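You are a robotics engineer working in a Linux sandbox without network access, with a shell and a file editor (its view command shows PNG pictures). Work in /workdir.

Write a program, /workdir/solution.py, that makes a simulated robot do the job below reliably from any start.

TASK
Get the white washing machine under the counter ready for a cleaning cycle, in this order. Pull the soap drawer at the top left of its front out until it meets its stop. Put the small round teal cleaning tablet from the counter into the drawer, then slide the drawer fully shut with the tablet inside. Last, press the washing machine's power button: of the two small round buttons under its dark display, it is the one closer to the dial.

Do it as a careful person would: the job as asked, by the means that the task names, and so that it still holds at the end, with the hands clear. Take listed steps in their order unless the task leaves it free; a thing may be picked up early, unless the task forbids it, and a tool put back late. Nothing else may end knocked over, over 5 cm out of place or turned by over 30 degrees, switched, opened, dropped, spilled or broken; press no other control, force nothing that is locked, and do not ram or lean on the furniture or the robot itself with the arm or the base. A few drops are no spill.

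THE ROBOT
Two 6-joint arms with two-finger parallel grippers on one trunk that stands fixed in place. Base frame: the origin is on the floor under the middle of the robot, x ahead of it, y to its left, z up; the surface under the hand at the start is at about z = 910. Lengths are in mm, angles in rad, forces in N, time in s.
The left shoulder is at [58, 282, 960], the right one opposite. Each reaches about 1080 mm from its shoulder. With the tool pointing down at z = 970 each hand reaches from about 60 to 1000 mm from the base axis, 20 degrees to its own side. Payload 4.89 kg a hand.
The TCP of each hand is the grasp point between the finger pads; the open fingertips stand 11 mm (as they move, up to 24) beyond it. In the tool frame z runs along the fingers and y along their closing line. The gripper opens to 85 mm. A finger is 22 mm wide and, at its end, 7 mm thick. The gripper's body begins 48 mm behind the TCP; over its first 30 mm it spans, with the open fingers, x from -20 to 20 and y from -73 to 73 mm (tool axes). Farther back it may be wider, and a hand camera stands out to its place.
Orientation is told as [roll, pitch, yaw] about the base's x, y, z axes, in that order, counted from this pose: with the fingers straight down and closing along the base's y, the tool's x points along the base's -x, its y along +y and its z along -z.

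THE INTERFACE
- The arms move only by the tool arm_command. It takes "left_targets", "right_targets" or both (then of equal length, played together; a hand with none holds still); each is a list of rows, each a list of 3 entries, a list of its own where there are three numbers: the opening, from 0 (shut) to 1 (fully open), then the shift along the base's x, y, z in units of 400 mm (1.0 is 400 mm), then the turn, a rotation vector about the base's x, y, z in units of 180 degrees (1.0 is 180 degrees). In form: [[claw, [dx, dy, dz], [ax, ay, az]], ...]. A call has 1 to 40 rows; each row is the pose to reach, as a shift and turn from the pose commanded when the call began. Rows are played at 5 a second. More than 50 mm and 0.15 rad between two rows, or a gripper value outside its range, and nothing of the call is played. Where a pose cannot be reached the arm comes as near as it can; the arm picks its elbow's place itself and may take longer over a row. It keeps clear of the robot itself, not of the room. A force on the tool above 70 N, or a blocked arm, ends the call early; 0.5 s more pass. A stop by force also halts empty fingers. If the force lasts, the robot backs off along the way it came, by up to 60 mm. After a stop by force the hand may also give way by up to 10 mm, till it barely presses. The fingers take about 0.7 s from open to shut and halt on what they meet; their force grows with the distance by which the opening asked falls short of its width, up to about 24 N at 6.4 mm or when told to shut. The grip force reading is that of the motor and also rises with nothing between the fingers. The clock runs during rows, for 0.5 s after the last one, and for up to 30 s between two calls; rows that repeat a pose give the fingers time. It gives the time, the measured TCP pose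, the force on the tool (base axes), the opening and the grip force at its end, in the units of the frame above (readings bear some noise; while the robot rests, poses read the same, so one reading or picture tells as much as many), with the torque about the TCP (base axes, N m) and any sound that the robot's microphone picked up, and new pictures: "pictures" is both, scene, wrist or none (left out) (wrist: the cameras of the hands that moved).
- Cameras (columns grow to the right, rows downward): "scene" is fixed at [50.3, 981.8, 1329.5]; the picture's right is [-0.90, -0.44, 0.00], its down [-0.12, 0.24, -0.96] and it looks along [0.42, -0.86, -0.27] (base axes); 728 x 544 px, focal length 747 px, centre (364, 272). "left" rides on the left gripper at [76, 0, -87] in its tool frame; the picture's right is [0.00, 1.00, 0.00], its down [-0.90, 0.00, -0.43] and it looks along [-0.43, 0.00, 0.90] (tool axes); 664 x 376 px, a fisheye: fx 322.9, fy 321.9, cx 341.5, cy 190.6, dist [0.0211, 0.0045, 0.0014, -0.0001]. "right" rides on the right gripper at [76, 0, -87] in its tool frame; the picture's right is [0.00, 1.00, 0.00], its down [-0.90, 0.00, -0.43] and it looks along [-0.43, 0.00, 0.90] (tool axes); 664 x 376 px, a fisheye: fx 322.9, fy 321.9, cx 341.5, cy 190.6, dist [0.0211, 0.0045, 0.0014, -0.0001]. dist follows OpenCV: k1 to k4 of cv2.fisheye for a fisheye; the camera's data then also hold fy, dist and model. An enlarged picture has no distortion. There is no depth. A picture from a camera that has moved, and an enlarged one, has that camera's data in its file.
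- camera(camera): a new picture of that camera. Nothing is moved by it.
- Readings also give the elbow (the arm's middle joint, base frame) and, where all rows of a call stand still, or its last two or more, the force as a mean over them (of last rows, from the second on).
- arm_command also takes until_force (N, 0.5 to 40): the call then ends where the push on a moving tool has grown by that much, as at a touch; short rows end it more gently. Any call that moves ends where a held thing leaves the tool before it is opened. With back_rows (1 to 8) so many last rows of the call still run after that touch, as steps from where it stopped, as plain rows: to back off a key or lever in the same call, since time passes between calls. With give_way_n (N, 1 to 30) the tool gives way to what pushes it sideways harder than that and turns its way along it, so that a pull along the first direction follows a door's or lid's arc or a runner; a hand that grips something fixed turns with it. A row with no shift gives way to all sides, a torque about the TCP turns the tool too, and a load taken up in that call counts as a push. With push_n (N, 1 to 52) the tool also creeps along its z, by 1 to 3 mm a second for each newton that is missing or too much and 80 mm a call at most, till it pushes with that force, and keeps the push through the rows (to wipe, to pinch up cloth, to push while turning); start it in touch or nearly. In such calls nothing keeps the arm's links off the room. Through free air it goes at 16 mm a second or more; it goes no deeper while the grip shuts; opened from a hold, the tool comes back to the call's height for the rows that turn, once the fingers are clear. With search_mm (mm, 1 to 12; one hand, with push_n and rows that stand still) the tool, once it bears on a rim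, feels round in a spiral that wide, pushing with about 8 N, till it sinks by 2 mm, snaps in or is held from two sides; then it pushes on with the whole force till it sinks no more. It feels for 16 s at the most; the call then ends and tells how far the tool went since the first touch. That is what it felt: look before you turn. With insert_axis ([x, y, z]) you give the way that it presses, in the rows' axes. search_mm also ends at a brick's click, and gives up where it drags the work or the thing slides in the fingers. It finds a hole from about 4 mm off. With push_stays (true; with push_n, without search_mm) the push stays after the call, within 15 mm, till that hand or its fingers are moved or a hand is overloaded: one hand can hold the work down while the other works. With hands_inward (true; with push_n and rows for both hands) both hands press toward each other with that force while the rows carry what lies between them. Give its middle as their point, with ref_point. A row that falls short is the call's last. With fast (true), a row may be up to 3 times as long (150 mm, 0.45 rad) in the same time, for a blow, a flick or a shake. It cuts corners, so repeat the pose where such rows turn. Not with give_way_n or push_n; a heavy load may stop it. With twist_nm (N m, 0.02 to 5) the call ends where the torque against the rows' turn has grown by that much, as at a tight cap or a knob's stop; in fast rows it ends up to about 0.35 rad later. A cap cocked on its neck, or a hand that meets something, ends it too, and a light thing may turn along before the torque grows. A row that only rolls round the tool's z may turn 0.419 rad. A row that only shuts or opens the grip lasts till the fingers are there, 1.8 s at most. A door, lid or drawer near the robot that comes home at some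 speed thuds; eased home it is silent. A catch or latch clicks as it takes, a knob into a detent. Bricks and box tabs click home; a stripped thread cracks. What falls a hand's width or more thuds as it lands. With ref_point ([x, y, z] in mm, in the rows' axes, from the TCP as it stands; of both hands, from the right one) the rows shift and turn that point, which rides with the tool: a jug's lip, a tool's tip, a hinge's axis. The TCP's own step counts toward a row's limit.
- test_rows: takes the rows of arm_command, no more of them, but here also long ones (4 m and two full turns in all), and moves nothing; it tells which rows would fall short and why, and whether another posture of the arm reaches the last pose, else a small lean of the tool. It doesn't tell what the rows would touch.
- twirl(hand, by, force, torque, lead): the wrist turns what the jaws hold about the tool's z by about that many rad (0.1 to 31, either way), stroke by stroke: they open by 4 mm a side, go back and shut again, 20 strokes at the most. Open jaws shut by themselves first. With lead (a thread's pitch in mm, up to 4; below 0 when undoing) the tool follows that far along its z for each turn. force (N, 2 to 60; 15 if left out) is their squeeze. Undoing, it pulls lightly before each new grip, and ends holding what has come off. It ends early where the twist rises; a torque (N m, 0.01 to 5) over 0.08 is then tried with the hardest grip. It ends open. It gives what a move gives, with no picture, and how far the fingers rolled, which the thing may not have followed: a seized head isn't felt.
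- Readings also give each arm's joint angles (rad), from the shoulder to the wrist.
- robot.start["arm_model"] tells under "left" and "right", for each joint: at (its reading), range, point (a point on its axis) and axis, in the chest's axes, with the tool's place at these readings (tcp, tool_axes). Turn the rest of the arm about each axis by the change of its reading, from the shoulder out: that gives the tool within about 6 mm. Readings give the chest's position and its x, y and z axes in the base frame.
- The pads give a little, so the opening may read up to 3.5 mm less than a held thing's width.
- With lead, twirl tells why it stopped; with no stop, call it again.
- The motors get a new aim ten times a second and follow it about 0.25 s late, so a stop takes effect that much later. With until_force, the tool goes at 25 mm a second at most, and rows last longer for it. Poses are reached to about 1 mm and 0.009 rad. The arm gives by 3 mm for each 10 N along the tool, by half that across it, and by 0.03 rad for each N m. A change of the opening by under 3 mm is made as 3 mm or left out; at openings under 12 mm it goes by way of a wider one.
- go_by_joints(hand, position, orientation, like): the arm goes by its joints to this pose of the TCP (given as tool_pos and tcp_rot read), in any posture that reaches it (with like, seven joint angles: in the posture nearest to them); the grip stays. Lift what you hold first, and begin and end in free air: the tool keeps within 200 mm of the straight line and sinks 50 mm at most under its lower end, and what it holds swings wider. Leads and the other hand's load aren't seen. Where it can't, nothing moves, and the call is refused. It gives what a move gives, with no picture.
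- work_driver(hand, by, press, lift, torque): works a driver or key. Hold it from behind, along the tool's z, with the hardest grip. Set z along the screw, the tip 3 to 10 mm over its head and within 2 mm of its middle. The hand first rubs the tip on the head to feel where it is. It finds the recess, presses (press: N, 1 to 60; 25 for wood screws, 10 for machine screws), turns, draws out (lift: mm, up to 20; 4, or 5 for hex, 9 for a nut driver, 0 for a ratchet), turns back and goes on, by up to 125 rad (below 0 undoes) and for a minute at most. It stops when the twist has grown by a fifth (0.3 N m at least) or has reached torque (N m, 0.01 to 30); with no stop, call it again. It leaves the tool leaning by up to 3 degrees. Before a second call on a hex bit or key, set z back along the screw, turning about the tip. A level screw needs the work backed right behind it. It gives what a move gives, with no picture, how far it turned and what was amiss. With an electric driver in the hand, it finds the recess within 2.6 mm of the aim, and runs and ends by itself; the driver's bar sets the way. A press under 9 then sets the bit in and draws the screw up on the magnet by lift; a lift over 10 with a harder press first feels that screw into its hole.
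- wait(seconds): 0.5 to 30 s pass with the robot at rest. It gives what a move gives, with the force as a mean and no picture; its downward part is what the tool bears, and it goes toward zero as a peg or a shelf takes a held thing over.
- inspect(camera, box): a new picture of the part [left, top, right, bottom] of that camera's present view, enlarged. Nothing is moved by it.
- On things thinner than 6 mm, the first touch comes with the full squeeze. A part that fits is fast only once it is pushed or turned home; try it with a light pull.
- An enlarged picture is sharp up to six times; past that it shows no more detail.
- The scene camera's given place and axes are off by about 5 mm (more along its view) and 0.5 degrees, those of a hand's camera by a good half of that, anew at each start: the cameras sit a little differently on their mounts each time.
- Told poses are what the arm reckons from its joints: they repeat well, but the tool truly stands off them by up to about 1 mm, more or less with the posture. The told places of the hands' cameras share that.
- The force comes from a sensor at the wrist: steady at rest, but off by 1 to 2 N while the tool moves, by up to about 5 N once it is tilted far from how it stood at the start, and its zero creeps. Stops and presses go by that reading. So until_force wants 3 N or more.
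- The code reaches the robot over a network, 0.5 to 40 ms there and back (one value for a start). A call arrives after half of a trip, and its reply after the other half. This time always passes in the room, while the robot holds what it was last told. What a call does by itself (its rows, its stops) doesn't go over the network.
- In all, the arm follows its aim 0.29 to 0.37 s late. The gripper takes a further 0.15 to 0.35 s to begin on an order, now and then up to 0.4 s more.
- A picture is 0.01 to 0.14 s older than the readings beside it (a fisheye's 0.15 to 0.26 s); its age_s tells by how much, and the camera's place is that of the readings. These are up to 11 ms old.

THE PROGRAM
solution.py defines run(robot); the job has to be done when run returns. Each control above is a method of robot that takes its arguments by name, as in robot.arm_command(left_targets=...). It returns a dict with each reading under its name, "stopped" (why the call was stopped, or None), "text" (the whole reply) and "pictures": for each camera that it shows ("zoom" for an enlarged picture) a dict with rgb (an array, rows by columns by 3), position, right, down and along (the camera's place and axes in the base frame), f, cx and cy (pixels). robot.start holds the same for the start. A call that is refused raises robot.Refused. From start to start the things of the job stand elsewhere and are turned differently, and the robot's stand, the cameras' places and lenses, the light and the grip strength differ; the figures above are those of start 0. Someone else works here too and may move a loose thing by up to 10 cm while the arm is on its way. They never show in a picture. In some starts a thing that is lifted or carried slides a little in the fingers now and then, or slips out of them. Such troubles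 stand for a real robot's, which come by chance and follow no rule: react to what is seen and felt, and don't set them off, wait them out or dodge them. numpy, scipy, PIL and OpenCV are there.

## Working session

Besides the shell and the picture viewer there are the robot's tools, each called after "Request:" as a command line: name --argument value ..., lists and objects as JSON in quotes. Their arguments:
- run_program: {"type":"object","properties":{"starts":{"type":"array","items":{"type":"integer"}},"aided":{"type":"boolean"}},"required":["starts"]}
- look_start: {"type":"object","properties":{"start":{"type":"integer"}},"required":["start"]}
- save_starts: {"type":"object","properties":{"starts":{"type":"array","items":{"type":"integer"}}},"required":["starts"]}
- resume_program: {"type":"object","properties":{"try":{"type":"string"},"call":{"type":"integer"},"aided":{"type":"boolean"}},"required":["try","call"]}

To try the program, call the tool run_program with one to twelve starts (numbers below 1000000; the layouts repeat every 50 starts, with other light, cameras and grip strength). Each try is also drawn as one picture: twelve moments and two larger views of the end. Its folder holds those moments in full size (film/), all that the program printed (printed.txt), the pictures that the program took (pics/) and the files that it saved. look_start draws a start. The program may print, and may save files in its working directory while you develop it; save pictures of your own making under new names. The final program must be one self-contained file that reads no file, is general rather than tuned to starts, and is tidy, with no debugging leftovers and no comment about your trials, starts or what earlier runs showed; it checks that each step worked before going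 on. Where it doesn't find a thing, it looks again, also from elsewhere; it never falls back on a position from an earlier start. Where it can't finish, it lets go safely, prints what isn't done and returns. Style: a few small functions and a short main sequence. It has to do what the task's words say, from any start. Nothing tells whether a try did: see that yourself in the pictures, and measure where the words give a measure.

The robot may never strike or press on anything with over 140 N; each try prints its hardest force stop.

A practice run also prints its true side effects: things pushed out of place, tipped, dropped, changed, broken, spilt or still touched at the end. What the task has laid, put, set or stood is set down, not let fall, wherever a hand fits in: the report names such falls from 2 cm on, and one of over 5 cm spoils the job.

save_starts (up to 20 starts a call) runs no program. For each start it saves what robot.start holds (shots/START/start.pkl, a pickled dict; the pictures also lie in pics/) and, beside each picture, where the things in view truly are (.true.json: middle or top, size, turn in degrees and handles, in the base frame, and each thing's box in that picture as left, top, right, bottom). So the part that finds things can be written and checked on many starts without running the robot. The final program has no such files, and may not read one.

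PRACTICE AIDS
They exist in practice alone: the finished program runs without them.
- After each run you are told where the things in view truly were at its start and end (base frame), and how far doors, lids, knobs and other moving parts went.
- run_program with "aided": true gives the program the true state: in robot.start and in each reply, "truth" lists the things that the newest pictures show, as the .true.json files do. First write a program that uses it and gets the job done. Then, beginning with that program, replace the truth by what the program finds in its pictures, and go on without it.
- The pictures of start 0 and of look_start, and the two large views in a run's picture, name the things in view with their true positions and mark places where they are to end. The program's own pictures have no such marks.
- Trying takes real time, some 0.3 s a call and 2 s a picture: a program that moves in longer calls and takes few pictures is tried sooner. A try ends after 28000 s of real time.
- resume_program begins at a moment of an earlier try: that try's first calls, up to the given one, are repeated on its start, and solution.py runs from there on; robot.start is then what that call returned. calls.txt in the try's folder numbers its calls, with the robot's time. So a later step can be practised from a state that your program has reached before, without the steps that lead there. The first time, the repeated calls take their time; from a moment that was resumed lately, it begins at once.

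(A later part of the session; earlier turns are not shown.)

```bash
cd /workdir && ls && cat dev/main.py
```

```text
dev
pics
runs
shots
solution.py
start0
"""Readies the washing machine: pulls the soap drawer, lays the tablet in, shuts it and presses power."""
import itertools

import cv2
import numpy as np
from scipy.ndimage import distance_transform_edt, map_coordinates
from scipy.optimize import least_squares
from scipy.signal import fftconvolve
from scipy.sparse.csgraph import dijkstra
from scipy.spatial.transform import Rotation

# Lengths are in mm. The work is laid out in the washer's frame, which is found in the pictures: x to the
# right along its front, y into it, z up, the origin on the floor under the front of the drawer's handle.
X, Y, Z = np.eye(3)
TOP, UNDERSIDE, EDGE, WALL = 910., 870., -32., -160.    # the counter, and the wall it ends at
FRONT = 24.                                             # the face of the control panel
DISPLAY, DISPLAY_HALF = np.array([390., FRONT, 796.5]), np.array([74.5, 15.5])
HANDLE = np.array([42., -4., 758.])                     # the TCP at the handle, a fingertip on the drawer
TRAVEL, TRAY_FLOOR, TRAY_RIM = 200., 740., 815.         # the drawer
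BUTTON_HEIGHT, TABLET_HEIGHT = 760., 7.
FURNITURE = np.array([                                  # boxes that the arm keeps off
    [[-400, -900, 0], [WALL, 600, 2500]],               # side wall
    [[WALL, 570, 0], [2500, 700, 2500]],                # back wall
    [[WALL, EDGE, UNDERSIDE], [2500, 570, TOP]],        # counter
    [[WALL, 20, 0], [2500, 570, UNDERSIDE]],            # the machines
    [[-30, -25, 240], [1100, 30, 668]],                 # their doors
    [[610, 225, TOP], [1060, 570, 1265]],               # towel warmer
    [[200, 435, TOP], [460, 535, 1102]],                # radio
    [[-100, 390, TOP], [0, 500, 1135]],                 # softener
    [[WALL, 340, 1440], [2500, 570, 1700]],             # shelf
    [[WALL, -805, 1388], [163, -100, 1440]],            # airer
    [[WALL, -805, 1440], [70, -100, 1560]],
    [[120, -365, 1218], [175, -160, 1400]],             # the laundry on it
    [[0, -640, 1305], [172, -460, 1400]],
    [[0, -775, 1320], [50, -630, 1400]],
    [[-112, -625, 1212], [-65, -295, 1400]]])
CLUTTER = np.array([[WALL, 0, TOP], [280, 570, TOP + 65]])      # where loose things may stand
OPEN_DRAWER = np.array([[-105, -TRAVEL, 720], [112, 30, 828]])
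DOUBT = np.array([[WALL, EDGE - 80, 0], [2500, 570, TOP + 40]])  # where the counter may be, seen from afar

PLATFORM = np.array([[[-300, -560, 740], [170, 560, 800]]])     # the robot's own, in its base frame
JOINT_LOW = np.array([-2.9, -1.5, 0.16, 0.3, 0.35, -2.98])
JOINT_HIGH = np.array([2.9, 1.9, 2.7, 4.65, 2.88, 2.98])
TIP, PAD = 24.3, np.array([11., 7.])                    # the shut fingertips: beyond the TCP; half their size
SPREAD = 38.                                            # the opening with which the tablet is taken


class Trouble(Exception):
    """A step that could not be finished."""


class Halted(Trouble):
    """A move through free air that ended early."""


# Poses and distances

def unit(v):
    return np.asarray(v, float) / np.linalg.norm(v)


def pose(position, along=Z, side=X):
    """A 4x4 pose whose z is `along` and whose x is as near to `side` as it can be."""
    z = unit(along)
    y = unit(np.cross(z, side))
    return np.vstack([np.column_stack([np.cross(y, z), y, z, position]), [0, 0, 0, 1]])


def upright(position, turn):
    return pose(position, Z, [np.cos(turn), np.sin(turn), 0])


def shifted(tool, by):
    return tool + (np.asarray(by) @ np.eye(3, 4))[..., None] * [0, 0, 0, 1]


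def backed(tool, by):
    return shifted(tool, -by * tool[:3, 2])


def carried(frame, points):
    return np.asarray(points, float) @ frame[:3, :3].T + frame[:3, 3]


def leaning(tip, lean, heading, roll=0):
    """A pose with the fingertips at `tip`, pointing down and by `lean` toward `heading` (degrees).

    With no roll, the fingers close level and the camera is on the upper side.
    """
    lean, heading, roll = np.radians([lean, heading, roll])
    toward = np.cos(heading) * X + np.sin(heading) * Y
    along = np.sin(lean) * toward - np.cos(lean) * Z
    return pose(tip - TIP * along, along, toward) @ upright([0, 0, 0], roll)


def edge_at(tool, place, toward):
    """Shifts a pose so that the part of the shut fingertips that is foremost along `toward` comes to `place`."""
    corner = np.sign((toward @ tool[:3, :2]).round(3)) * PAD
    return shifted(tool, place - carried(tool, [*corner, TIP]))


def at_handle(out):
    """The pose at the handle of a drawer that is so far out: one finger over the other, the wrist off the door."""
    return pose(HANDLE - out * Y, [-0.4506, 0.8844, -0.1219], -X)


def line(start, end, step=40., turn=0.12):
    """The poses of a straight move, without its first."""
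    way = end[:3, 3] - start[:3, 3]
    spin = Rotation.from_matrix(end[:3, :3] @ start[:3, :3].T).as_rotvec()
    count = int(max(np.linalg.norm(way) / step, np.linalg.norm(spin) / turn)) + 1
    parts = np.arange(1, count + 1)[:, None] / count
    poses = np.tile(start, (count, 1, 1))
    poses[:, :3, :3] = Rotation.from_rotvec(parts * spin).as_matrix() @ start[:3, :3]
    poses[:, :3, 3] += parts * way
    return poses


def box_gap(centres, radii, boxes):
    """The least gap between any of the balls and any of the boxes, for each posture."""
    points = centres[..., None, :]
    outside = np.maximum(np.maximum(boxes[:, 0] - points, points - boxes[:, 1]), 0)
    return (np.linalg.norm(outside, axis=-1).min(-1) - radii).min(-1)


def ball_gap(centres, radii, others, other_radii):
    apart = np.linalg.norm(centres[:, :, None] - others[:, None], axis=-1)
    return (apart - radii[:, None] - other_radii).min((1, 2))


# The robot

def skeleton(shoulder, sign, joints):
    """For rows of joint angles: the tool poses, and balls that cover the arm, the hand's last (base frame)."""
    heading, lift, elbow, bend, lean, roll = np.atleast_2d(joints).T[..., None]
    ahead = np.cos(heading) * X + sign * np.sin(heading) * Y
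    inward = sign * np.cross(Z, ahead)

    def raised(angle):
        return np.sin(angle) * ahead + np.cos(angle) * Z

    knee = shoulder + 425 * raised(lift)
    cuff = knee + 392 * raised(lift + elbow) + 134 * inward
    link = raised(lift + elbow - bend + np.pi / 2)
    z = np.sin(lean) * raised(lift + elbow - bend + np.pi) + np.cos(lean) * inward
    x = -np.cos(roll) * link - sign * np.sin(roll) * np.cross(z, link)
    y, wrist = np.cross(z, x), cuff + 100 * link
    tcp = wrist + 242.2 * z
    rods = [(shoulder + 138 * inward, knee + 138 * inward, 56, 6), (knee + 160 * inward, knee, 60, 3),
            (knee, cuff - 134 * inward, 60, 8), (cuff - 140 * inward, cuff, 42, 3),
            (cuff - 15 * link, wrist, 42, 3), (wrist - 15 * z, tcp - 110 * z, 40, 4),
            (tcp - 65 * z - 48 * y, tcp - 65 * z + 48 * y, 25, 3), (tcp - 25 * z, tcp, 20, 2),
            (tcp + 84 * x - 103 * z, tcp + 50 * x - 110 * z, 27, 2)]
    centres = np.concatenate([np.linspace(a, b, n, axis=1) for a, b, _, n in rods], 1)
    tools = np.tile(np.eye(4), (len(tcp), 1, 1))
    tools[:, :3] = np.stack([x, y, z, tcp], -1)
    return tools, centres, np.concatenate([[r] * n for _, _, r, n in rods])


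class Arm:
    """The right arm, which does all the work, with poses in the washer's frame. The left arm stays as it is."""

    def __init__(self, robot):
        self.robot, self.state = robot, dict(robot.start)
        self.frame, self.obstacles, self.opening = np.eye(4), [CLUTTER], 85.
        chest = np.array(self.state["chest position"])
        self.shoulder = chest + [60, -420, 0]
        self.other = skeleton(chest + [60, 420, 0], -1, np.delete(self.state["left_joint angles"], 2))[1:]

    def call(self, control, **arguments):
        try:
            reply = getattr(self.robot, control)(**arguments)
        except self.robot.Refused as refusal:
            raise Trouble(f"the robot refused: {refusal}") from refusal
        self.state.update(reply)
        return reply

    @property
    def joints(self):
        return np.delete(self.state["right_joint angles"], 2)

    @property
    def tool(self):
        axes = Rotation.from_euler("xyz", self.state["right_tcp_rot"]).apply([-Z, -X])
        return np.linalg.inv(self.frame) @ pose(self.state["right_tool_pos"], *axes)

    @property
    def holds(self):
        """Whether the fingers are shut on something as wide as the tablet or the handle."""
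        return self.opening == 0 and 12 < self.state["right_opening"] < 35

    def solve(self, tools):
        """The joint angles for tool poses; NaN where a pose is out of reach."""
        tools = self.frame @ np.reshape(tools, (-1, 4, 4))
        x, z = tools[:, :3, 0], tools[:, :3, 2]
        wrist = tools[:, :3, 3] - 242.2 * z - self.shoulder
        with np.errstate(invalid="ignore"):
            heading = np.arctan2(wrist[:, 1], wrist[:, 0]) - np.arcsin(134 / np.hypot(*wrist.T[:2]))
            ahead = np.outer(np.cos(heading), X) + np.outer(np.sin(heading), Y)
            left = np.cross(Z, ahead)
            link = np.cross(z, left)
            lean = np.arctan2(np.linalg.norm(link, axis=1), (z * left).sum(1))
            link /= np.sin(lean)[:, None]
            out, up = ((wrist - 100 * link) * ahead).sum(1), (wrist - 100 * link)[:, 2]
            elbow = np.arccos((out ** 2 + up ** 2 - 425 ** 2 - 392 ** 2) / (2 * 425 * 392))
            lift = np.arctan2(out, up) - np.arctan2(392 * np.sin(elbow), 425 + 392 * np.cos(elbow))
            bend = (lift + elbow + np.pi / 2 - np.arctan2((link * ahead).sum(1), link[:, 2])) % (2 * np.pi)
            roll = np.arctan2((np.cross(x, link) * z).sum(1), -(link * x).sum(1))
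        joints = np.column_stack([heading, lift, elbow, bend, lean, roll])
        joints[~((joints > JOINT_LOW) & (joints < JOINT_HIGH)).all(1)] = np.nan
        return joints

    def clearance(self, joints, close=False, room=None):
        """How far each posture keeps from the robot, the furniture and the obstacles.

        For close work the hand is left out, and in place of the obstacles there is at most a map of the room.
        """
        _, centres, radii = skeleton(self.shoulder, 1, joints)
        parts, boxes = (slice(-7), FURNITURE) if close else (slice(None), np.array([*FURNITURE, *self.obstacles]))
        balls = carried(np.linalg.inv(self.frame), centres[:, parts])
        gaps = [box_gap(balls, radii[parts], boxes), (room(balls) - radii[parts]).min(1) if room else np.inf,
                box_gap(centres[:, 3:], radii[3:], PLATFORM), ball_gap(centres, radii, *self.other),
                3 * (ball_gap(centres[:, -7:], radii[-7:], centres[:, :18], radii[:18]) - 14)]
        return np.nan_to_num(np.min(np.broadcast_arrays(*gaps), 0), nan=-1e3)

    def route(self, goal, margin=30.):
        """Joint angles along a short way to `goal` that keeps clear of everything."""
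        ends = np.array([self.joints, self.solve(goal)[0]])
        spare = self.clearance(ends) - 3
        if spare[1] < -3:
            raise Trouble("the arm has no room to get there")

        def filled(corners):
            return np.vstack([np.linspace(a, b, int(np.abs(b - a) @ [16, 16, 12, 8, 8, 6]) + 2)[1:]
                              for a, b in zip(corners, corners[1:])])

        def clear(way):
            wanted = (spare + 60 * np.linalg.norm(way[:, None] - ends, axis=-1)).min(1).clip(None, margin)
            return all((self.clearance(way[k::4]) >= wanted[k::4]).all() for k in range(min(4, len(way))))

        random = np.random.default_rng(0)
        for spread in np.linspace(0, 0.7, 1500):
            parts = np.sort(random.random((random.integers(1, 3), 1)), 0)
            vias = ends[0] + parts * (ends[1] - ends[0]) + random.normal(0, spread, (len(parts), 6))
            way = filled([ends[0], *vias.clip(JOINT_LOW, JOINT_HIGH), ends[1]])
            if clear(way):
                return way
        if margin < 20:
            raise Trouble("the arm finds no clear way")
        return self.route(goal, margin / 2)

    def play(self, poses, **options):
        """Runs through the poses; returns why the robot stopped early, if it did."""
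        axes = self.frame[:3, :3]
        for first in range(0, len(poses), 40):
            now = self.tool
            rows = [[self.opening / 85, (axes @ (p[:3, 3] - now[:3, 3]) / 400).tolist(),
                     (axes @ Rotation.from_matrix(p[:3, :3] @ now[:3, :3].T).as_rotvec() / np.pi).tolist()]
                    for p in poses[first:first + 40]]
            stopped = self.call("arm_command", right_targets=rows, **options)["stopped"]
            if stopped:
                return stopped
        return None

    def move(self, *goals, step=30., **options):
        """Straight moves from goal to goal."""
        return self.play([p for a, b in zip([self.tool, *goals], goals) for p in line(a, b, step)], **options)

    def travel(self, goal):
        """A move through free air, round whatever is in the way."""
        marks = np.linalg.inv(self.frame) @ skeleton(self.shoulder, 1, self.route(goal))[0]
        poses = [self.tool]
        for mark, after in zip(marks, [*marks[1:], goal]):
            if len(line(poses[-1], after, 44, 0.135)) > 1:
                poses.extend(line(poses[-1], mark, 44, 0.135))
        stopped = self.play([*poses[1:], *line(poses[-1], goal)])
        if stopped or np.linalg.norm(self.tool[:3, 3] - goal[:3, 3]) > 10:
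            raise Halted(f"the arm did not get through: {stopped or 'it fell short'}")

    def grip(self, opening):
        self.opening = opening
        self.play([self.tool] * 3)

    def look(self, corners=None):
        """A view from the hand's camera; with corners, an enlarged one of what lies between them."""
        view = View(self.call("camera", camera="right")["pictures"]["right"], self.frame)
        if corners is None:
            return view
        pixels = np.transpose(view.pixels(np.array(corners))).clip(0, view.rgb.shape[1::-1])
        box = [int(value) for value in (*pixels.min(0), *pixels.max(0))]
        return View(self.call("inspect", camera="right", box=box)["pictures"]["zoom"], self.frame)


# Seeing

class View:
    """A picture with its camera, placed in the given frame."""

    def __init__(self, picture, frame=np.eye(4)):
        self.lens, self.rgb = picture, np.asarray(picture["rgb"], np.float32) / 255
        self.eye = carried(np.linalg.inv(frame), picture["position"])
        self.axes = frame[:3, :3].T @ np.column_stack([picture[k] for k in ("right", "down", "along")])

    def pixels(self, points):
        x, y, z = np.moveaxis((points - self.eye) @ self.axes, -1, 0)
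        off = np.hypot(x, y) + 1e-9
        angle = np.minimum(np.arctan2(off, z), 1.5)
        if self.lens.get("model") == "fisheye":
            scale = angle * np.polyval([*self.lens["dist"][::-1], 1], angle ** 2) / off
        else:
            scale = np.tan(angle) / off
        return (np.float32(self.lens["cx"] - 0.5 + self.lens["f"] * x * scale),
< truncated lines 320-490 >
...stance_transform_edt(free) - 0.5, 0.5 - distance_transform_edt(~free))
    return lambda points: map_coordinates(gaps, np.moveaxis(points - corner, -1, 0) / 3, order=1, mode="nearest")


# Planning

def hand_outline(opening):
    """Points on the gripper and its camera, in the tool's frame."""
    backs, half = np.arange(0, 121, 5.), opening / 2
    spans = np.interp(backs, [0, 30, 51, 96, 120], [half + 7, half + 9, half + 31, 67, 38])
    widths = np.interp(backs, [30, 44, 90, 120], [11, 20, 20, 38])
    fingers = [[x * width, y * span, TIP - back] for back, *sizes in zip(backs, spans, widths)
               for width, span in ((11, sizes[0]), (sizes[1], 0.6 * sizes[0])) for x in (-1, 1) for y in (-1, 1)]
    return np.array(fingers + [[x, y, z] for x in (-30, 30, 60, 95) for y in (-25, 0, 25) for z in (-80, -115)])


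def raised(tool):
    """The pose from which the hand comes down along its fingers, from above all the loose things."""
    return shifted(backed(tool, -110 / tool[2, 2]), 8 * Z)


def best_way(arm, ways, opening, room, least):
    """The roomiest and most upright of the ways (lists of poses); None if none leaves the hand `least` mm."""
    outline, best = hand_outline(opening), (-np.inf, None)
    for way in ways:
        if np.isnan(arm.solve(way)).any():
            continue
        poses = np.vstack([line(a, b, 12) for a, b in zip(way, way[1:])])
        joints, points = arm.solve(poses), np.vstack([carried(tool, outline) for tool in poses])
        gap, lean = room(points).min(), np.degrees(np.arccos(np.clip(-way[0][2, 2], -1, 1)))
        merit = (min(gap, 20) + 15 * min(joints[:, 2].min(), 0.4) - 0.5 * abs(joints[0, 5] - 2)
                 - lean * (0.3 if way[0][2, 0] >= 0 else 0.45))
        if (gap > least and merit > best[0] and box_gap(points, 0, FURNITURE[FURNITURE[:, 1, 2] > TOP]) > 5
                and arm.clearance(joints, True, room).min() > 3 and arm.clearance(joints[0])[0] > 0):
            best = merit, way
    return best[1]


def plan_grasp(arm, spot, room):
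    """The way down to a grasp of the tablet, with the pads' lowest part across its middle; None if there is none."""
    ways = []
    for lean, heading, roll in itertools.product((0, 8, 16, 24, 30, 36, 42, 48), range(0, 360, 10), (0, 180)):
        short = np.interp(lean, [0, 8, 45], [0, 10, 0]) * upright([0, 0, 0], np.radians(heading))[:3, 0]
        grasp = edge_at(leaning(spot, lean, heading, roll), [*spot[:2], TOP + 1] - short, -Z)
        ways.append([raised(grasp), grasp])
    return best_way(arm, ways, SPREAD, room, 4)


def plan_slide(arm, spot, room):
    """The way on which a fingertip slides the tablet to a place where it can be grasped; None if there is none."""
    presses = [edge_at(leaning(spot, *angles), spot + TABLET_HEIGHT / 2 * Z, -Z)
               for angles in itertools.product((0, 12, 24, 33, 42, 48), range(0, 360, 10), range(0, 360, 90))]
    shoulder = carried(np.linalg.inv(arm.frame), arm.shoulder)
    ends = spot + grid(*[np.arange(-120, 121, 20)] * 2, 0).reshape(-1, 3)
    passing = room(np.linspace(spot, ends, 20)[2:])
    cost = (0.5 * np.linalg.norm(ends - shoulder, axis=1) + 0.3 * np.linalg.norm(ends - spot, axis=1)
            - np.minimum(passing[-1], 60))
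    usable = (passing.min(0) > 10) & (ends[:, 1] > EDGE + 35) & (np.linalg.norm(ends - spot, axis=1) > 30)
    ends = ends[usable][cost[usable].argsort()][:12]
    for least in (4, -5):
        for end in ends:
            ways = [[raised(press), press, *shifted(np.array([press, raised(press)]), end - spot)] for press in presses]
            way = best_way(arm, ways, 0, room, least)
            if way and (least < 0 or plan_grasp(arm, end, room)):
                return way
    return None


def plan_carry(arm, goal, room):
    """Poses that lead to `goal` over the bare counter, so that a slipping tablet falls into no cup or tub."""
    stops = shifted(goal, grid(np.arange(-40, 361, 40), np.arange(20, 381, 40), TOP + 120).reshape(-1, 3) - goal[:3, 3])
    stops = np.array([goal, arm.tool, *stops[arm.clearance(arm.solve(stops)) > 32]])
    places = stops[:, :3, 3] * [1, 1, 0] + (TOP + 55) * Z
    risks = np.clip(30 - room(np.linspace(places[:, None], places, 41)[1::2]), 0, 30).mean(0)
    costs = np.linalg.norm(places[:, None] - places, axis=-1) * (1 + risks / 3) + 50
    following, path = dijkstra(costs, indices=0, return_predecessors=True)[1], [1]
    while path[-1]:
        path.append(following[path[-1]])
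    return stops[path[1:]]


def way_into_tray(arm):
    """Poses that thread the hand between the counter's edge and the drawer's front, into the wide compartment."""
    zs, xs, ys = np.transpose([[990, 70, 10], [980, 50, -45], [920, 10, -72], [865, -25, -90], [825, -45, -111],
                               [790, -45, -106], [779, -45, -103], [770, -45, -97], [764, -45, -89], [752, -45, -81]])
    for lowest in TRAY_FLOOR + np.arange(-4, 30, 2):
        for lean in range(14, 26):
            slope, corner = np.tan(np.radians(lean)), PAD[0] * np.sin(np.radians(lean))
            tips = [[np.interp(-z, -zs, xs) - max(TRAY_RIM - z, 0) * slope / 2, np.interp(-z, -zs, ys), z + corner]
                    for z in [*zs[zs > lowest], lowest]]
            way = [leaning(np.array(tip), lean, 180) for tip in tips]
            if arm.clearance(arm.solve(way), close=True).min() > 3:
                return way
    raise Trouble("the hand cannot reach into the drawer")


def hover(arm, spot, distance, leans=range(0, 60, 10), headings=range(0, 360, 15)):
    """Points the open hand at a spot of the counter, the camera as nearly above it as is easy."""
    poses = np.array([backed(leaning(np.array([*spot[:2], TOP]), *angles), distance)
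                      for angles in itertools.product(leans, headings, (0, 180))])
    joints = arm.solve(poses)
    aside = np.linalg.norm((poses @ [76, 0, -87, 1])[:, :2] - spot[:2], axis=1)
    cost = aside + 25 * np.abs(joints - arm.joints).max(1) - 100 * np.minimum(joints[:, 2], 0.5)
    usable = np.flatnonzero(arm.clearance(joints) > 25)
    if len(usable):
        arm.opening = 85.
        arm.travel(poses[usable[cost[usable].argmin()]])
    return len(usable) > 0


# The steps

def look_at_panel(arm, see, what):
    """Looks at the control panel, from one place after another, until `see` finds its thing."""
    arm.opening = 85.
    for place in ([300, -215, 900], [380, -200, 915], [250, -230, 885]):
        arm.travel(pose(place, [-0.2, 1, -1], -Z))
        found = see(arm.look([[x, FRONT, z] for x in (130, 510) for z in (720, 835)]))
        if found is not None:
            return found
    raise Trouble(f"{what} is not to be seen")


def find_washer(arm):
    """Sets the frame: roughly from the first pictures, then from close by."""
    views = [View(picture) for picture in arm.state["pictures"].values()]
    matches = [(strength, *match_front(views, frame)) for strength, frame in counter_edges(views)]
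    _, fit, arm.frame = max(matches, key=lambda match: match[0] * match[1])
    if fit < 25:
        raise Trouble("no washing machine is in sight")
    arm.obstacles = [CLUTTER, DOUBT]
    for along in (320, 450, 230):
        arm.travel(pose([along, -240, 920], [-0.2, 1, -1], -Z))
        better = see_display(arm.look())
        if better is not None:
            arm.frame, arm.obstacles = arm.frame @ better, [CLUTTER]
            break
    arm.frame = arm.frame @ look_at_panel(arm, see_display, "the display")


def open_drawer(arm):
    """Feels for the drawer's front, takes its handle and pulls it out to its stop."""
    arm.opening = 45.
    arm.travel(at_handle(60))
    arm.move(at_handle(25))
    if not arm.move(at_handle(-20), step=3, until_force=5):
        raise Trouble("the drawer's front is not where it was seen")
    arm.frame = shifted(arm.frame, (arm.tool[1, 3] - HANDLE[1]) * arm.frame[:3, 1])
    for force in (15, 25, 40):
        if not arm.holds:
            arm.move(at_handle(HANDLE[1] - arm.tool[1, 3] + 4))
            arm.grip(0)
        if not arm.holds:
            raise Trouble("the fingers did not close on the handle")
        left = arm.tool[1, 3] - (HANDLE[1] - TRAVEL - 25)
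        stopped = arm.move(shifted(arm.tool, -left * Y), step=6, until_force=force, give_way_n=5)
        if stopped and arm.holds and arm.tool[1, 3] < HANDLE[1] - TRAVEL:
            break
    else:
        raise Trouble("the drawer did not come out to its stop")
    askew = (arm.tool[0, 3] - HANDLE[0]) / TRAVEL      # the runner tells the frame's turn better than the pictures
    arm.frame = arm.frame @ upright(HANDLE, askew) @ upright(-HANDLE, 0)
    arm.move(shifted(arm.tool, -1.5 * Y))
    arm.grip(45)
    arm.move(shifted(arm.tool, 20 * X - 45 * Y))
    arm.obstacles = [CLUTTER, OPEN_DRAWER]


def find_tablet(arm):
    """Looks over the counter, from one place after another; returns the tablet's place and the views of it."""
    stations = [([130, 70], 330, (30, 40), range(90, 130, 10)), ([110, 280], 240), ([-30, 90], 240),
                ([400, 200], 240), ([170, 80], 240), ([-30, 280], 200), ([260, 340], 200)]
    for station in stations:
        if hover(arm, *station):
            wide = arm.look()
            spot = see_tablet(wide, on_counter())
            if spot is not None and hover(arm, spot, 170):
                close = arm.look()
                spot = see_tablet(close, on_counter(spot, (130, 130)))
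                if spot is not None:
                    return spot, [wide, close]
    raise Trouble("the tablet is not to be seen on the counter")


def come_down(arm, way, spot):
    """Goes down a way to the tablet until the fingertips touch; returns the rest of it, None if it failed."""
    arm.travel(way[0])
    seen = see_tablet(arm.look(), on_counter(spot, (45, 45)))
    if seen is None or np.linalg.norm(seen - spot) > 10:
        return None
    way = shifted(np.array(way), seen - spot)
    if not arm.move(backed(way[1], 12), step=12, until_force=8):
        arm.move(shifted(way[1], 3 * Z), shifted(way[1], -8 * Z), step=1.5, until_force=4)
    if arm.tool[2, 3] > way[1][2, 3] + 6:
        arm.move(way[0], step=12)
        return None
    return shifted(way[1:], (arm.tool[2, 3] - way[1][2, 3]) * Z)


def slide_tablet(arm, spot, room):
    """Slides a tablet that is hemmed in or too far off into the open, under a fingertip."""
    way = plan_slide(arm, spot, room)
    if way is None:
        raise Trouble("the fingers have no room at the tablet")
    arm.opening = 0.
    rest = come_down(arm, way, spot)
    if rest is not None:
        arm.move(*shifted(rest[:2], -3 * Z), step=4)
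        arm.move(shifted(rest[1], 6 * Z), way[-1], step=12)


def pick_tablet(arm, spot, way):
    """One try at taking the tablet, given up if it has moved; tells whether it is in the hand."""
    arm.opening = SPREAD
    rest = come_down(arm, way, spot)
    if rest is None:
        return False
    arm.move(shifted(rest[0], 2.5 * Z))
    seen = see_tablet(arm.look(), on_counter(spot, (45, 45)))
    if seen is not None and np.linalg.norm((seen - spot)[:2] - (rest[0] - way[1])[:2, 3]) < 6:
        arm.grip(0)
    return not arm.move(shifted(arm.tool, 4 * Z), way[0], step=12) and arm.holds


def lay_tablet(arm, way, room):
    """Carries the tablet into the drawer and sets it down; tells whether it is then seen to lie there."""
    for stop in plan_carry(arm, way[0], room):
        arm.travel(stop)
    if not arm.move(*way[1:5], step=25):
        arm.move(*way[5:], step=3, until_force=5)
    if arm.holds and arm.tool[2, 3] < TRAY_FLOOR + TIP + 30:
        arm.move(shifted(arm.tool, 1.5 * Z))
        arm.grip(28)
    arm.move(*[p for p in way[:2:-1] if p[2, 3] > arm.tool[2, 3] + 3], way[2], step=6, until_force=10)
    if arm.holds:
        raise Trouble("the hand did not get down into the drawer")
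    for aside in (0, 60, 110):
        arm.move(shifted(way[2], aside * X))
        tray = grid(np.arange(-100, 110.), np.arange(-175, 20.), TRAY_FLOOR + TABLET_HEIGHT / 2)
        if see_tablet(arm.look(), tray) is not None:
            return True
    return False


def load_tablet(arm):
    """Moves the tablet from the counter into the drawer, anew if it was moved or has slipped."""
    way = way_into_tray(arm)
    for _ in range(10):
        try:
            spot, views = find_tablet(arm)
            room = map_room(views, spot)
            down = plan_grasp(arm, spot, room)
            if down is None:
                slide_tablet(arm, spot, room)
            elif pick_tablet(arm, spot, down) and lay_tablet(arm, way, room):
                return
        except Halted:
            arm.play([arm.tool] * 4)
            if arm.holds:
                raise
    raise Trouble("the tablet could not be brought into the drawer")


def shut_drawer(arm):
    """Pushes the drawer home with a fingertip, as far in as it was felt to be at first."""
    arm.opening = 45.
    arm.travel(at_handle(TRAVEL + 45))
    arm.move(at_handle(TRAVEL + 15))
    for force in (15, 25, 40):
        if arm.move(at_handle(-18), step=6, until_force=force) and arm.tool[1, 3] > HANDLE[1] - 1:
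            break
    else:
        raise Trouble("the drawer does not go fully shut")
    arm.move(shifted(arm.tool, 20 * X - 55 * Y))
    arm.obstacles = [CLUTTER]


def press_power(arm):
    """Presses the button with the foremost corner of the shut fingers, harder each time, until the display lights."""
    for force in (8, 20, 38):
        button = look_at_panel(arm, see_power_button, "the power button")
        press = edge_at(pose(button, [-0.17, 0.93, -0.34], -Z), [*button[:2], BUTTON_HEIGHT + 1], Y)
        arm.opening = 0.
        arm.travel(shifted(press, -70 * Y))
        arm.move(shifted(press, -15 * Y))
        arm.move(shifted(press, 22 * Y), step=1.5, until_force=force)
        arm.move(shifted(press, -70 * Y))
        if look_at_panel(arm, display_lit, "the display"):
            return
    raise Trouble("the display stays dark")


def let_go(arm):
    """Sets down what the hand carries, opens the fingers and draws back."""
    if arm.holds and arm.tool[2, 2] < -0.5:
        arm.move(shifted(arm.tool, (TRAY_FLOOR - arm.tool[2, 3]) * Z), step=4, until_force=5)
    if arm.holds:
        arm.grip(arm.state["right_opening"] + 10)
    arm.move(backed(arm.tool, 40), step=4, until_force=8)


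def run(robot):
    arm = Arm(robot)
    steps = [("find the washing machine", find_washer), ("pull the soap drawer out", open_drawer),
             ("put the tablet into the drawer", load_tablet), ("shut the drawer", shut_drawer),
             ("press the power button", press_power)]
    for number, (_, step) in enumerate(steps):
        try:
            step(arm)
        except Trouble as trouble:
            print(f"Stopped, as {trouble}. Not done: {', '.join(name for name, _ in steps[number:])}.")
            return let_go(arm)
    print("The tablet is in the shut drawer and the washing machine is switched on.")
```

```bash
cd /workdir && cat dev/sim.py && cat dev/dbg.py && cat dev/sm.py && ls runs
```

```text
"kinematic stand-in for load_tablet"
import sys,time,traceback,collections,multiprocessing as mp
from main import *;import main,lib,fake,w3
P0=lib.load('../runs/016_start243/pics/020_right.png');MASK=(P0['rgb'].max(-1)<70)&(np.arange(376)[:,None]>225)
MASK=cv2.morphologyEx(np.uint8(MASK),cv2.MORPH_CLOSE,np.ones((25,25)))>0
u,v=np.meshgrid(np.arange(664)+.5,np.arange(376)+.5);a,b=(u-P0['cx'])/P0['f'],(v-P0['cy'])/P0['fy'];r=np.hypot(a,b);t=r.copy()
for _ in range(8): t=r/np.polyval([*P0['dist'][::-1],1],t*t)
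RAYS=np.float32(np.stack([a/r*np.sin(t),b/r*np.sin(t),np.cos(t)],-1))
CAM=np.array([[0,1,0],[-.903,0,-.43],[-.43,0,.903]]).T
def gap(S,P):
    z=P[...,2]-TOP;rr=np.hypot(*(P[...,:2]-S.cup).T).T-np.interp(z,[0,60],[25,32]);g=np.where(z>60,np.hypot(np.maximum(rr,0),z-60),rr)
    o=np.abs(P[...,:2]-S.tub)-[82,62]+(np.clip(50-z,0,50)/10)[...,None];o=np.concatenate([o,z[...,None]-50],-1)
    return np.minimum(g,np.linalg.norm(np.maximum(o,0),axis=-1)+np.minimum(o.max(-1),0))
class Sim:
    class Refused(Exception): pass
    def __init__(S,n):
        R=S.R=np.random.default_rng(n);S.s=s=int(R.choice([0,0,0,0,2,3,4,11,14,17,20,38,21,24,30,40]));S.start=lib.start(s);S.F=lib.frame(s)
        if R.random()<.55: S.tub=np.array([10,228.]);S.cup=np.array([150,R.uniform(130,370)])
        else: S.tub=np.array([R.uniform(-55,65),128]);S.cup=S.tub+[140,100]
        S.tab=None;S.held=False;S.done=False;S.ev=[];S.min=99;S.rows=0;S.moved=R.random()<.4;S.op=85
        S.arm=arm=Arm(S);arm.frame=S.F;arm.obstacles=[CLUTTER,OPEN_DRAWER];S.sh=carried(np.linalg.inv(S.F),arm.shoulder)
        S.place(lambda:R.uniform([-110,-12],[360,340]),1045,25);S.t0=S.tab.copy();w3.tele(arm,shifted(at_handle(245),20*X))
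    def place(S,f,reach,g):
        while True:
            p=np.array([*f(),913.5])
            if gap(S,p)>g and np.linalg.norm(p-S.sh)<reach and p[0]>-135 and -15<p[1]<410 and np.hypot(p[0]+50,p[1]-445)>70: S.tab=p;return
    def camera(S,camera):
        T=S.arm.tool;eye=carried(T,[76,0,-87]);A=T[:3,:3]@CAM;d=RAYS@np.float32(A.T);dz=np.minimum(d[...,2],-1e-3)
        at=lambda z:np.float32(eye[:2])+d[...,:2]*((z-eye[2])/dz)[...,None]
        im=np.full((376,664,3),150,np.uint8);p=at(910);x,y=p[...,0],p[...,1]
        if S.done: im[np.linalg.norm(at(743)-S.tab[:2],axis=-1)<11]=(20,110,102)
        im[(x>WALL)&(y>EDGE)&(y<570)]=(170,127,80);im[(x>295)&(x<560)&(y>-10)&(y<255)]=(30,80,140)
        if not(S.done or S.held):
            for z in (910,913.5,917): im[np.linalg.norm(at(z)-S.tab[:2],axis=-1)<11]=(20,110,102)
        for z in [*range(910,971,6),*range(985,1135,20)]:
            p=at(z)
            if z<=970: im[np.linalg.norm(p-S.cup,axis=-1)<25+(z-910)*7/60]=(30,60,150)
            if z<=964: im[(np.abs(p-S.tub)<np.array([77,57])+(z-910)/10).all(-1)]=(70,130,100)
            im[np.linalg.norm(p-[-50,445],axis=-1)<42]=(200,90,110)
            if z<1102: im[(np.abs(p-[330,490])<[130,43]).all(-1)]=(50,50,50)
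        if S.op>80: im[MASK]=20
        B=S.F[:3,:3]@A
        return {'pictures':{'right':dict(P0,rgb=im,position=carried(S.F,eye),right=B[:,0],down=B[:,1],along=B[:,2])}}
    def arm_command(S,right_targets,until_force=None):
        arm=S.arm;T0=last=arm.tool;A=S.F[:3,:3];stop=None;assert 0<len(right_targets)<=40
        if until_force==4 and S.moved: S.moved=False;o=S.tab[:2];S.place(lambda:o+S.R.uniform(40,100)*unit(S.R.normal(size=2)),1100,22);S.ev.append('moved')
        for o,d,r in right_targets:
            T=shifted(T0,np.array(d)*400@A);T[:3,:3]=Rotation.from_rotvec(np.array(r)*np.pi@A).as_matrix()@T0[:3,:3];S.op=o*85;S.rows+=1
            assert np.linalg.norm((T-last)[:3,3])<=50 and Rotation.from_matrix(T[:3,:3]@last[:3,:3].T).magnitude()<=.15
            J=arm.solve(T)
            if np.isnan(J).any(): S.ev.append('IK');continue
            if np.abs(J[0]-arm.joints).max()>.6: S.ev.append('jump')
            low=edge_at(T,[0,0,0],-Z);low=T[:3,3]-low[:3,3];on=S.op==0 and not S.held and np.linalg.norm((low-S.tab)[:2])<11
            if on and low[2]<917 and not until_force: S.tab=S.tab+(T-last)[:3,3]*[1,1,0]*S.R.uniform(.75,1)
            w3.tele(arm,T);last=T
            _,c,rr=skeleton(arm.shoulder,1,J);c=carried(np.linalg.inv(S.F),c[0])
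            S.min=min(S.min,gap(S,carried(T,hand_outline(20 if S.held else S.op))).min(),(gap(S,c[:-7])-rr[:-7]).min())
            if arm.clearance(J,True)[0]<0: S.ev.append('hit')
            if until_force and (T-T0)[2,3]<0 and low[2]<(915 if on else 908.5 if low[1]>EDGE else 740): stop='touch';break
        if S.op==0 and np.linalg.norm(carried(last,[0,0,TIP])-S.tab)<14 and np.linalg.norm((last-T0)[:3,3])<.01: S.held=True
        if S.op>0 and S.held: S.held=False;S.done=True;S.tab=carried(last,[0,0,TIP])
        return {'stopped':stop,'right_opening':20 if S.held else S.op}
def one(n):
    S=Sim(n);t=time.process_time();_s=main.slide_tablet
    main.slide_tablet=lambda *a:(S.ev.append('slide'),_s(*a))
    try: load_tablet(S.arm);r='ok'
    except Trouble as e: r=str(e)
    except Exception: r=traceback.format_exc()[-400:]
    main.slide_tablet=_s
    return n,r,S.s,S.t0[:2].round().tolist(),S.tab[:2].round().tolist(),S.tub.round().tolist(),S.cup.round().tolist(),dict(collections.Counter(S.ev)),round(float(S.min),1),S.rows,round(time.process_time()-t)
if __name__=='__main__':
    ns=range(int(sys.argv[1]),int(sys.argv[2])) if sys.argv[1]!='l' else [int(a) for a in sys.argv[2:]]
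    with mp.Pool() as p: out=p.map(one,ns,1)
    for o in out:
        if o[1]!='ok' or o[8]<1 or set(o[7])-{'slide','moved'} or o[7].get('slide',0)>2 or sys.argv[1]=='l': print(*o)
    print(len(out),'ok',sum(o[1]=='ok' for o in out),'slid',sum('slide' in o[7] for o in out),'cpu',np.mean([o[-1] for o in out]),max(o[-1] for o in out))


# ---- development logging
import sys as _sys, time as _time
_log = open("log.txt", "w")
def _say(*a):
    print(*a, file=_log, flush=True)
def _wrap(name):
    f = globals()[name]
    def g(*a, **k):
        t = _time.process_time(); r = f(*a, **k)
        s = r
        if name == "see_display" and r is not None: s = (r[:2, 3].round(1), round(np.degrees(np.arctan2(r[1, 0], r[0, 0])), 2))
        if name in ("plan_grasp", "plan_slide") and r is not None: s = (r[1][:3, 3].round(1), r[1][:3, 2].round(2), a[0].solve(r[1]).round(2), (r[-1] - r[0])[:2, 3].round())
        if name == "plan_carry": s = r[:, :2, 3].round().tolist()
        if name == "see_tablet" and r is not None: s = r.round(1)
        _say(" ", name, s, f"{_time.process_time() - t:.1f}s")
        return r
    globals()[name] = g
for _n in ("see_display", "see_tablet", "see_power_button", "display_lit", "plan_grasp", "plan_slide", "plan_carry", "pick_tablet", "lay_tablet"): _wrap(_n)
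_call = Arm.call
def _logged(self, control, **k):
    r = _call(self, control, **k)
    if control == "arm_command":
        fr = _sys._getframe(1)
        while fr.f_code.co_name in ("play", "move", "grip", "travel"): last = fr.f_code.co_name; fr = fr.f_back
        extra = [l[:160] for l in r["text"].split("\n") if not l.startswith(("left", "right_", "right joints", "chest", "clock", "stopped"))]
        _say(f"{r['clock']:.0f}", fr.f_code.co_name, len(k["right_targets"]), self.tool[:3, 3].round(1), "F", (np.array(r["right_force"]) @ self.frame[:3, :3]).round(0), "o", r["right_opening"],
             (r["stopped"] or "").replace("the force on the tool changed by as much as was asked", "TOUCH").split("; the commanded")[0][11:200], *extra)
    else:
        _say("  pic", control, "frame", self.frame[:2, 3].round(1), round(np.degrees(np.arctan2(self.frame[1, 0], self.frame[0, 0])), 2))
    return r
Arm.call = _logged
import sys,re,glob,numpy as np,lib
for d in sorted(glob.glob(f'/workdir/runs/{sys.argv[1]}_start*')):
    s=int(re.search(r'start(\d+)',d)[1]);L=open(d+'/log.txt').read().split('\n');F=lib.frame(s);out=[];fr=None
    for i,l in enumerate(L):
        w=l.split()
        if not w: continue
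        nums=lambda t:[float(x) for x in re.findall(r'-?\d+\.?\d*',t)]
        if w[0]=='pic':
            n=nums(l)
            if any('open_drawer' in x for x in L[:i]) and fr is None:
                fr=n;e=(np.array(n[:2])-F[:2,3])@F[:2,:2];out.append(f"err({e[0]:.1f},{e[1]:.1f},{n[2]-np.degrees(np.arctan2(F[1,0],F[0,0])):.1f}°)")
        elif w[0]=='see_tablet': n=nums(l);out.append('t-' if 'None' in l else f"t({n[0]:.0f},{n[1]:.0f})")
        elif w[0] in('plan_grasp','plan_slide'):
            n=nums(l.replace('float64',''))
            out.append(w[0][5]+('-' if 'None' in l else f"[lean {np.degrees(np.arccos(-n[5])):.0f} h {np.degrees(np.arctan2(n[4],n[3])):.0f} el {n[8]}]"))
        elif w[0] in('pick_tablet','lay_tablet','display_lit'):
            if w[1]!='True': out.append(w[0]+'='+w[1])
        elif w[0]=='plan_carry': out.append('via'+str(l.count('[')-2))
        elif w[0]=='see_power_button': out.append('btn'+(str(nums(l)[0:3:2]) if 'None' not in l else '-'))
        elif w[0]=='see_display':
            if 'None' in l: out.append('disp-')
        elif w[0].isdigit() and ('row' in l or 'heard' in l):
            p=nums(l[l.index('['):l.index(']')]);t=re.sub(r'row \d+ \(right hand\): ','',l.split(' o ')[1]).replace('TOUCH','').replace('heard: ','').split(None,1)
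            out.append(f"{w[1][:4]}@{p[0]:.0f},{p[1]:.0f},{p[2]:.0f}"+(':'+t[1].strip()[:60] if len(t)>1 else ''))
    print(s,' '.join(out),'|',open(d+'/printed.txt').read().strip()[:30])
004_start40
005_start14
005_start2
005_start38
005_start5
006_start0
007_start0
008_start0
009_start0
010_start0
011_start50
011_start88
015_start100
015_start138
016_start211
016_start214
016_start222
016_start223
016_start230
016_start231
016_start243
016_start290
017_start238
017_start261
017_start280
017_start293
018_start238
019_start47
```

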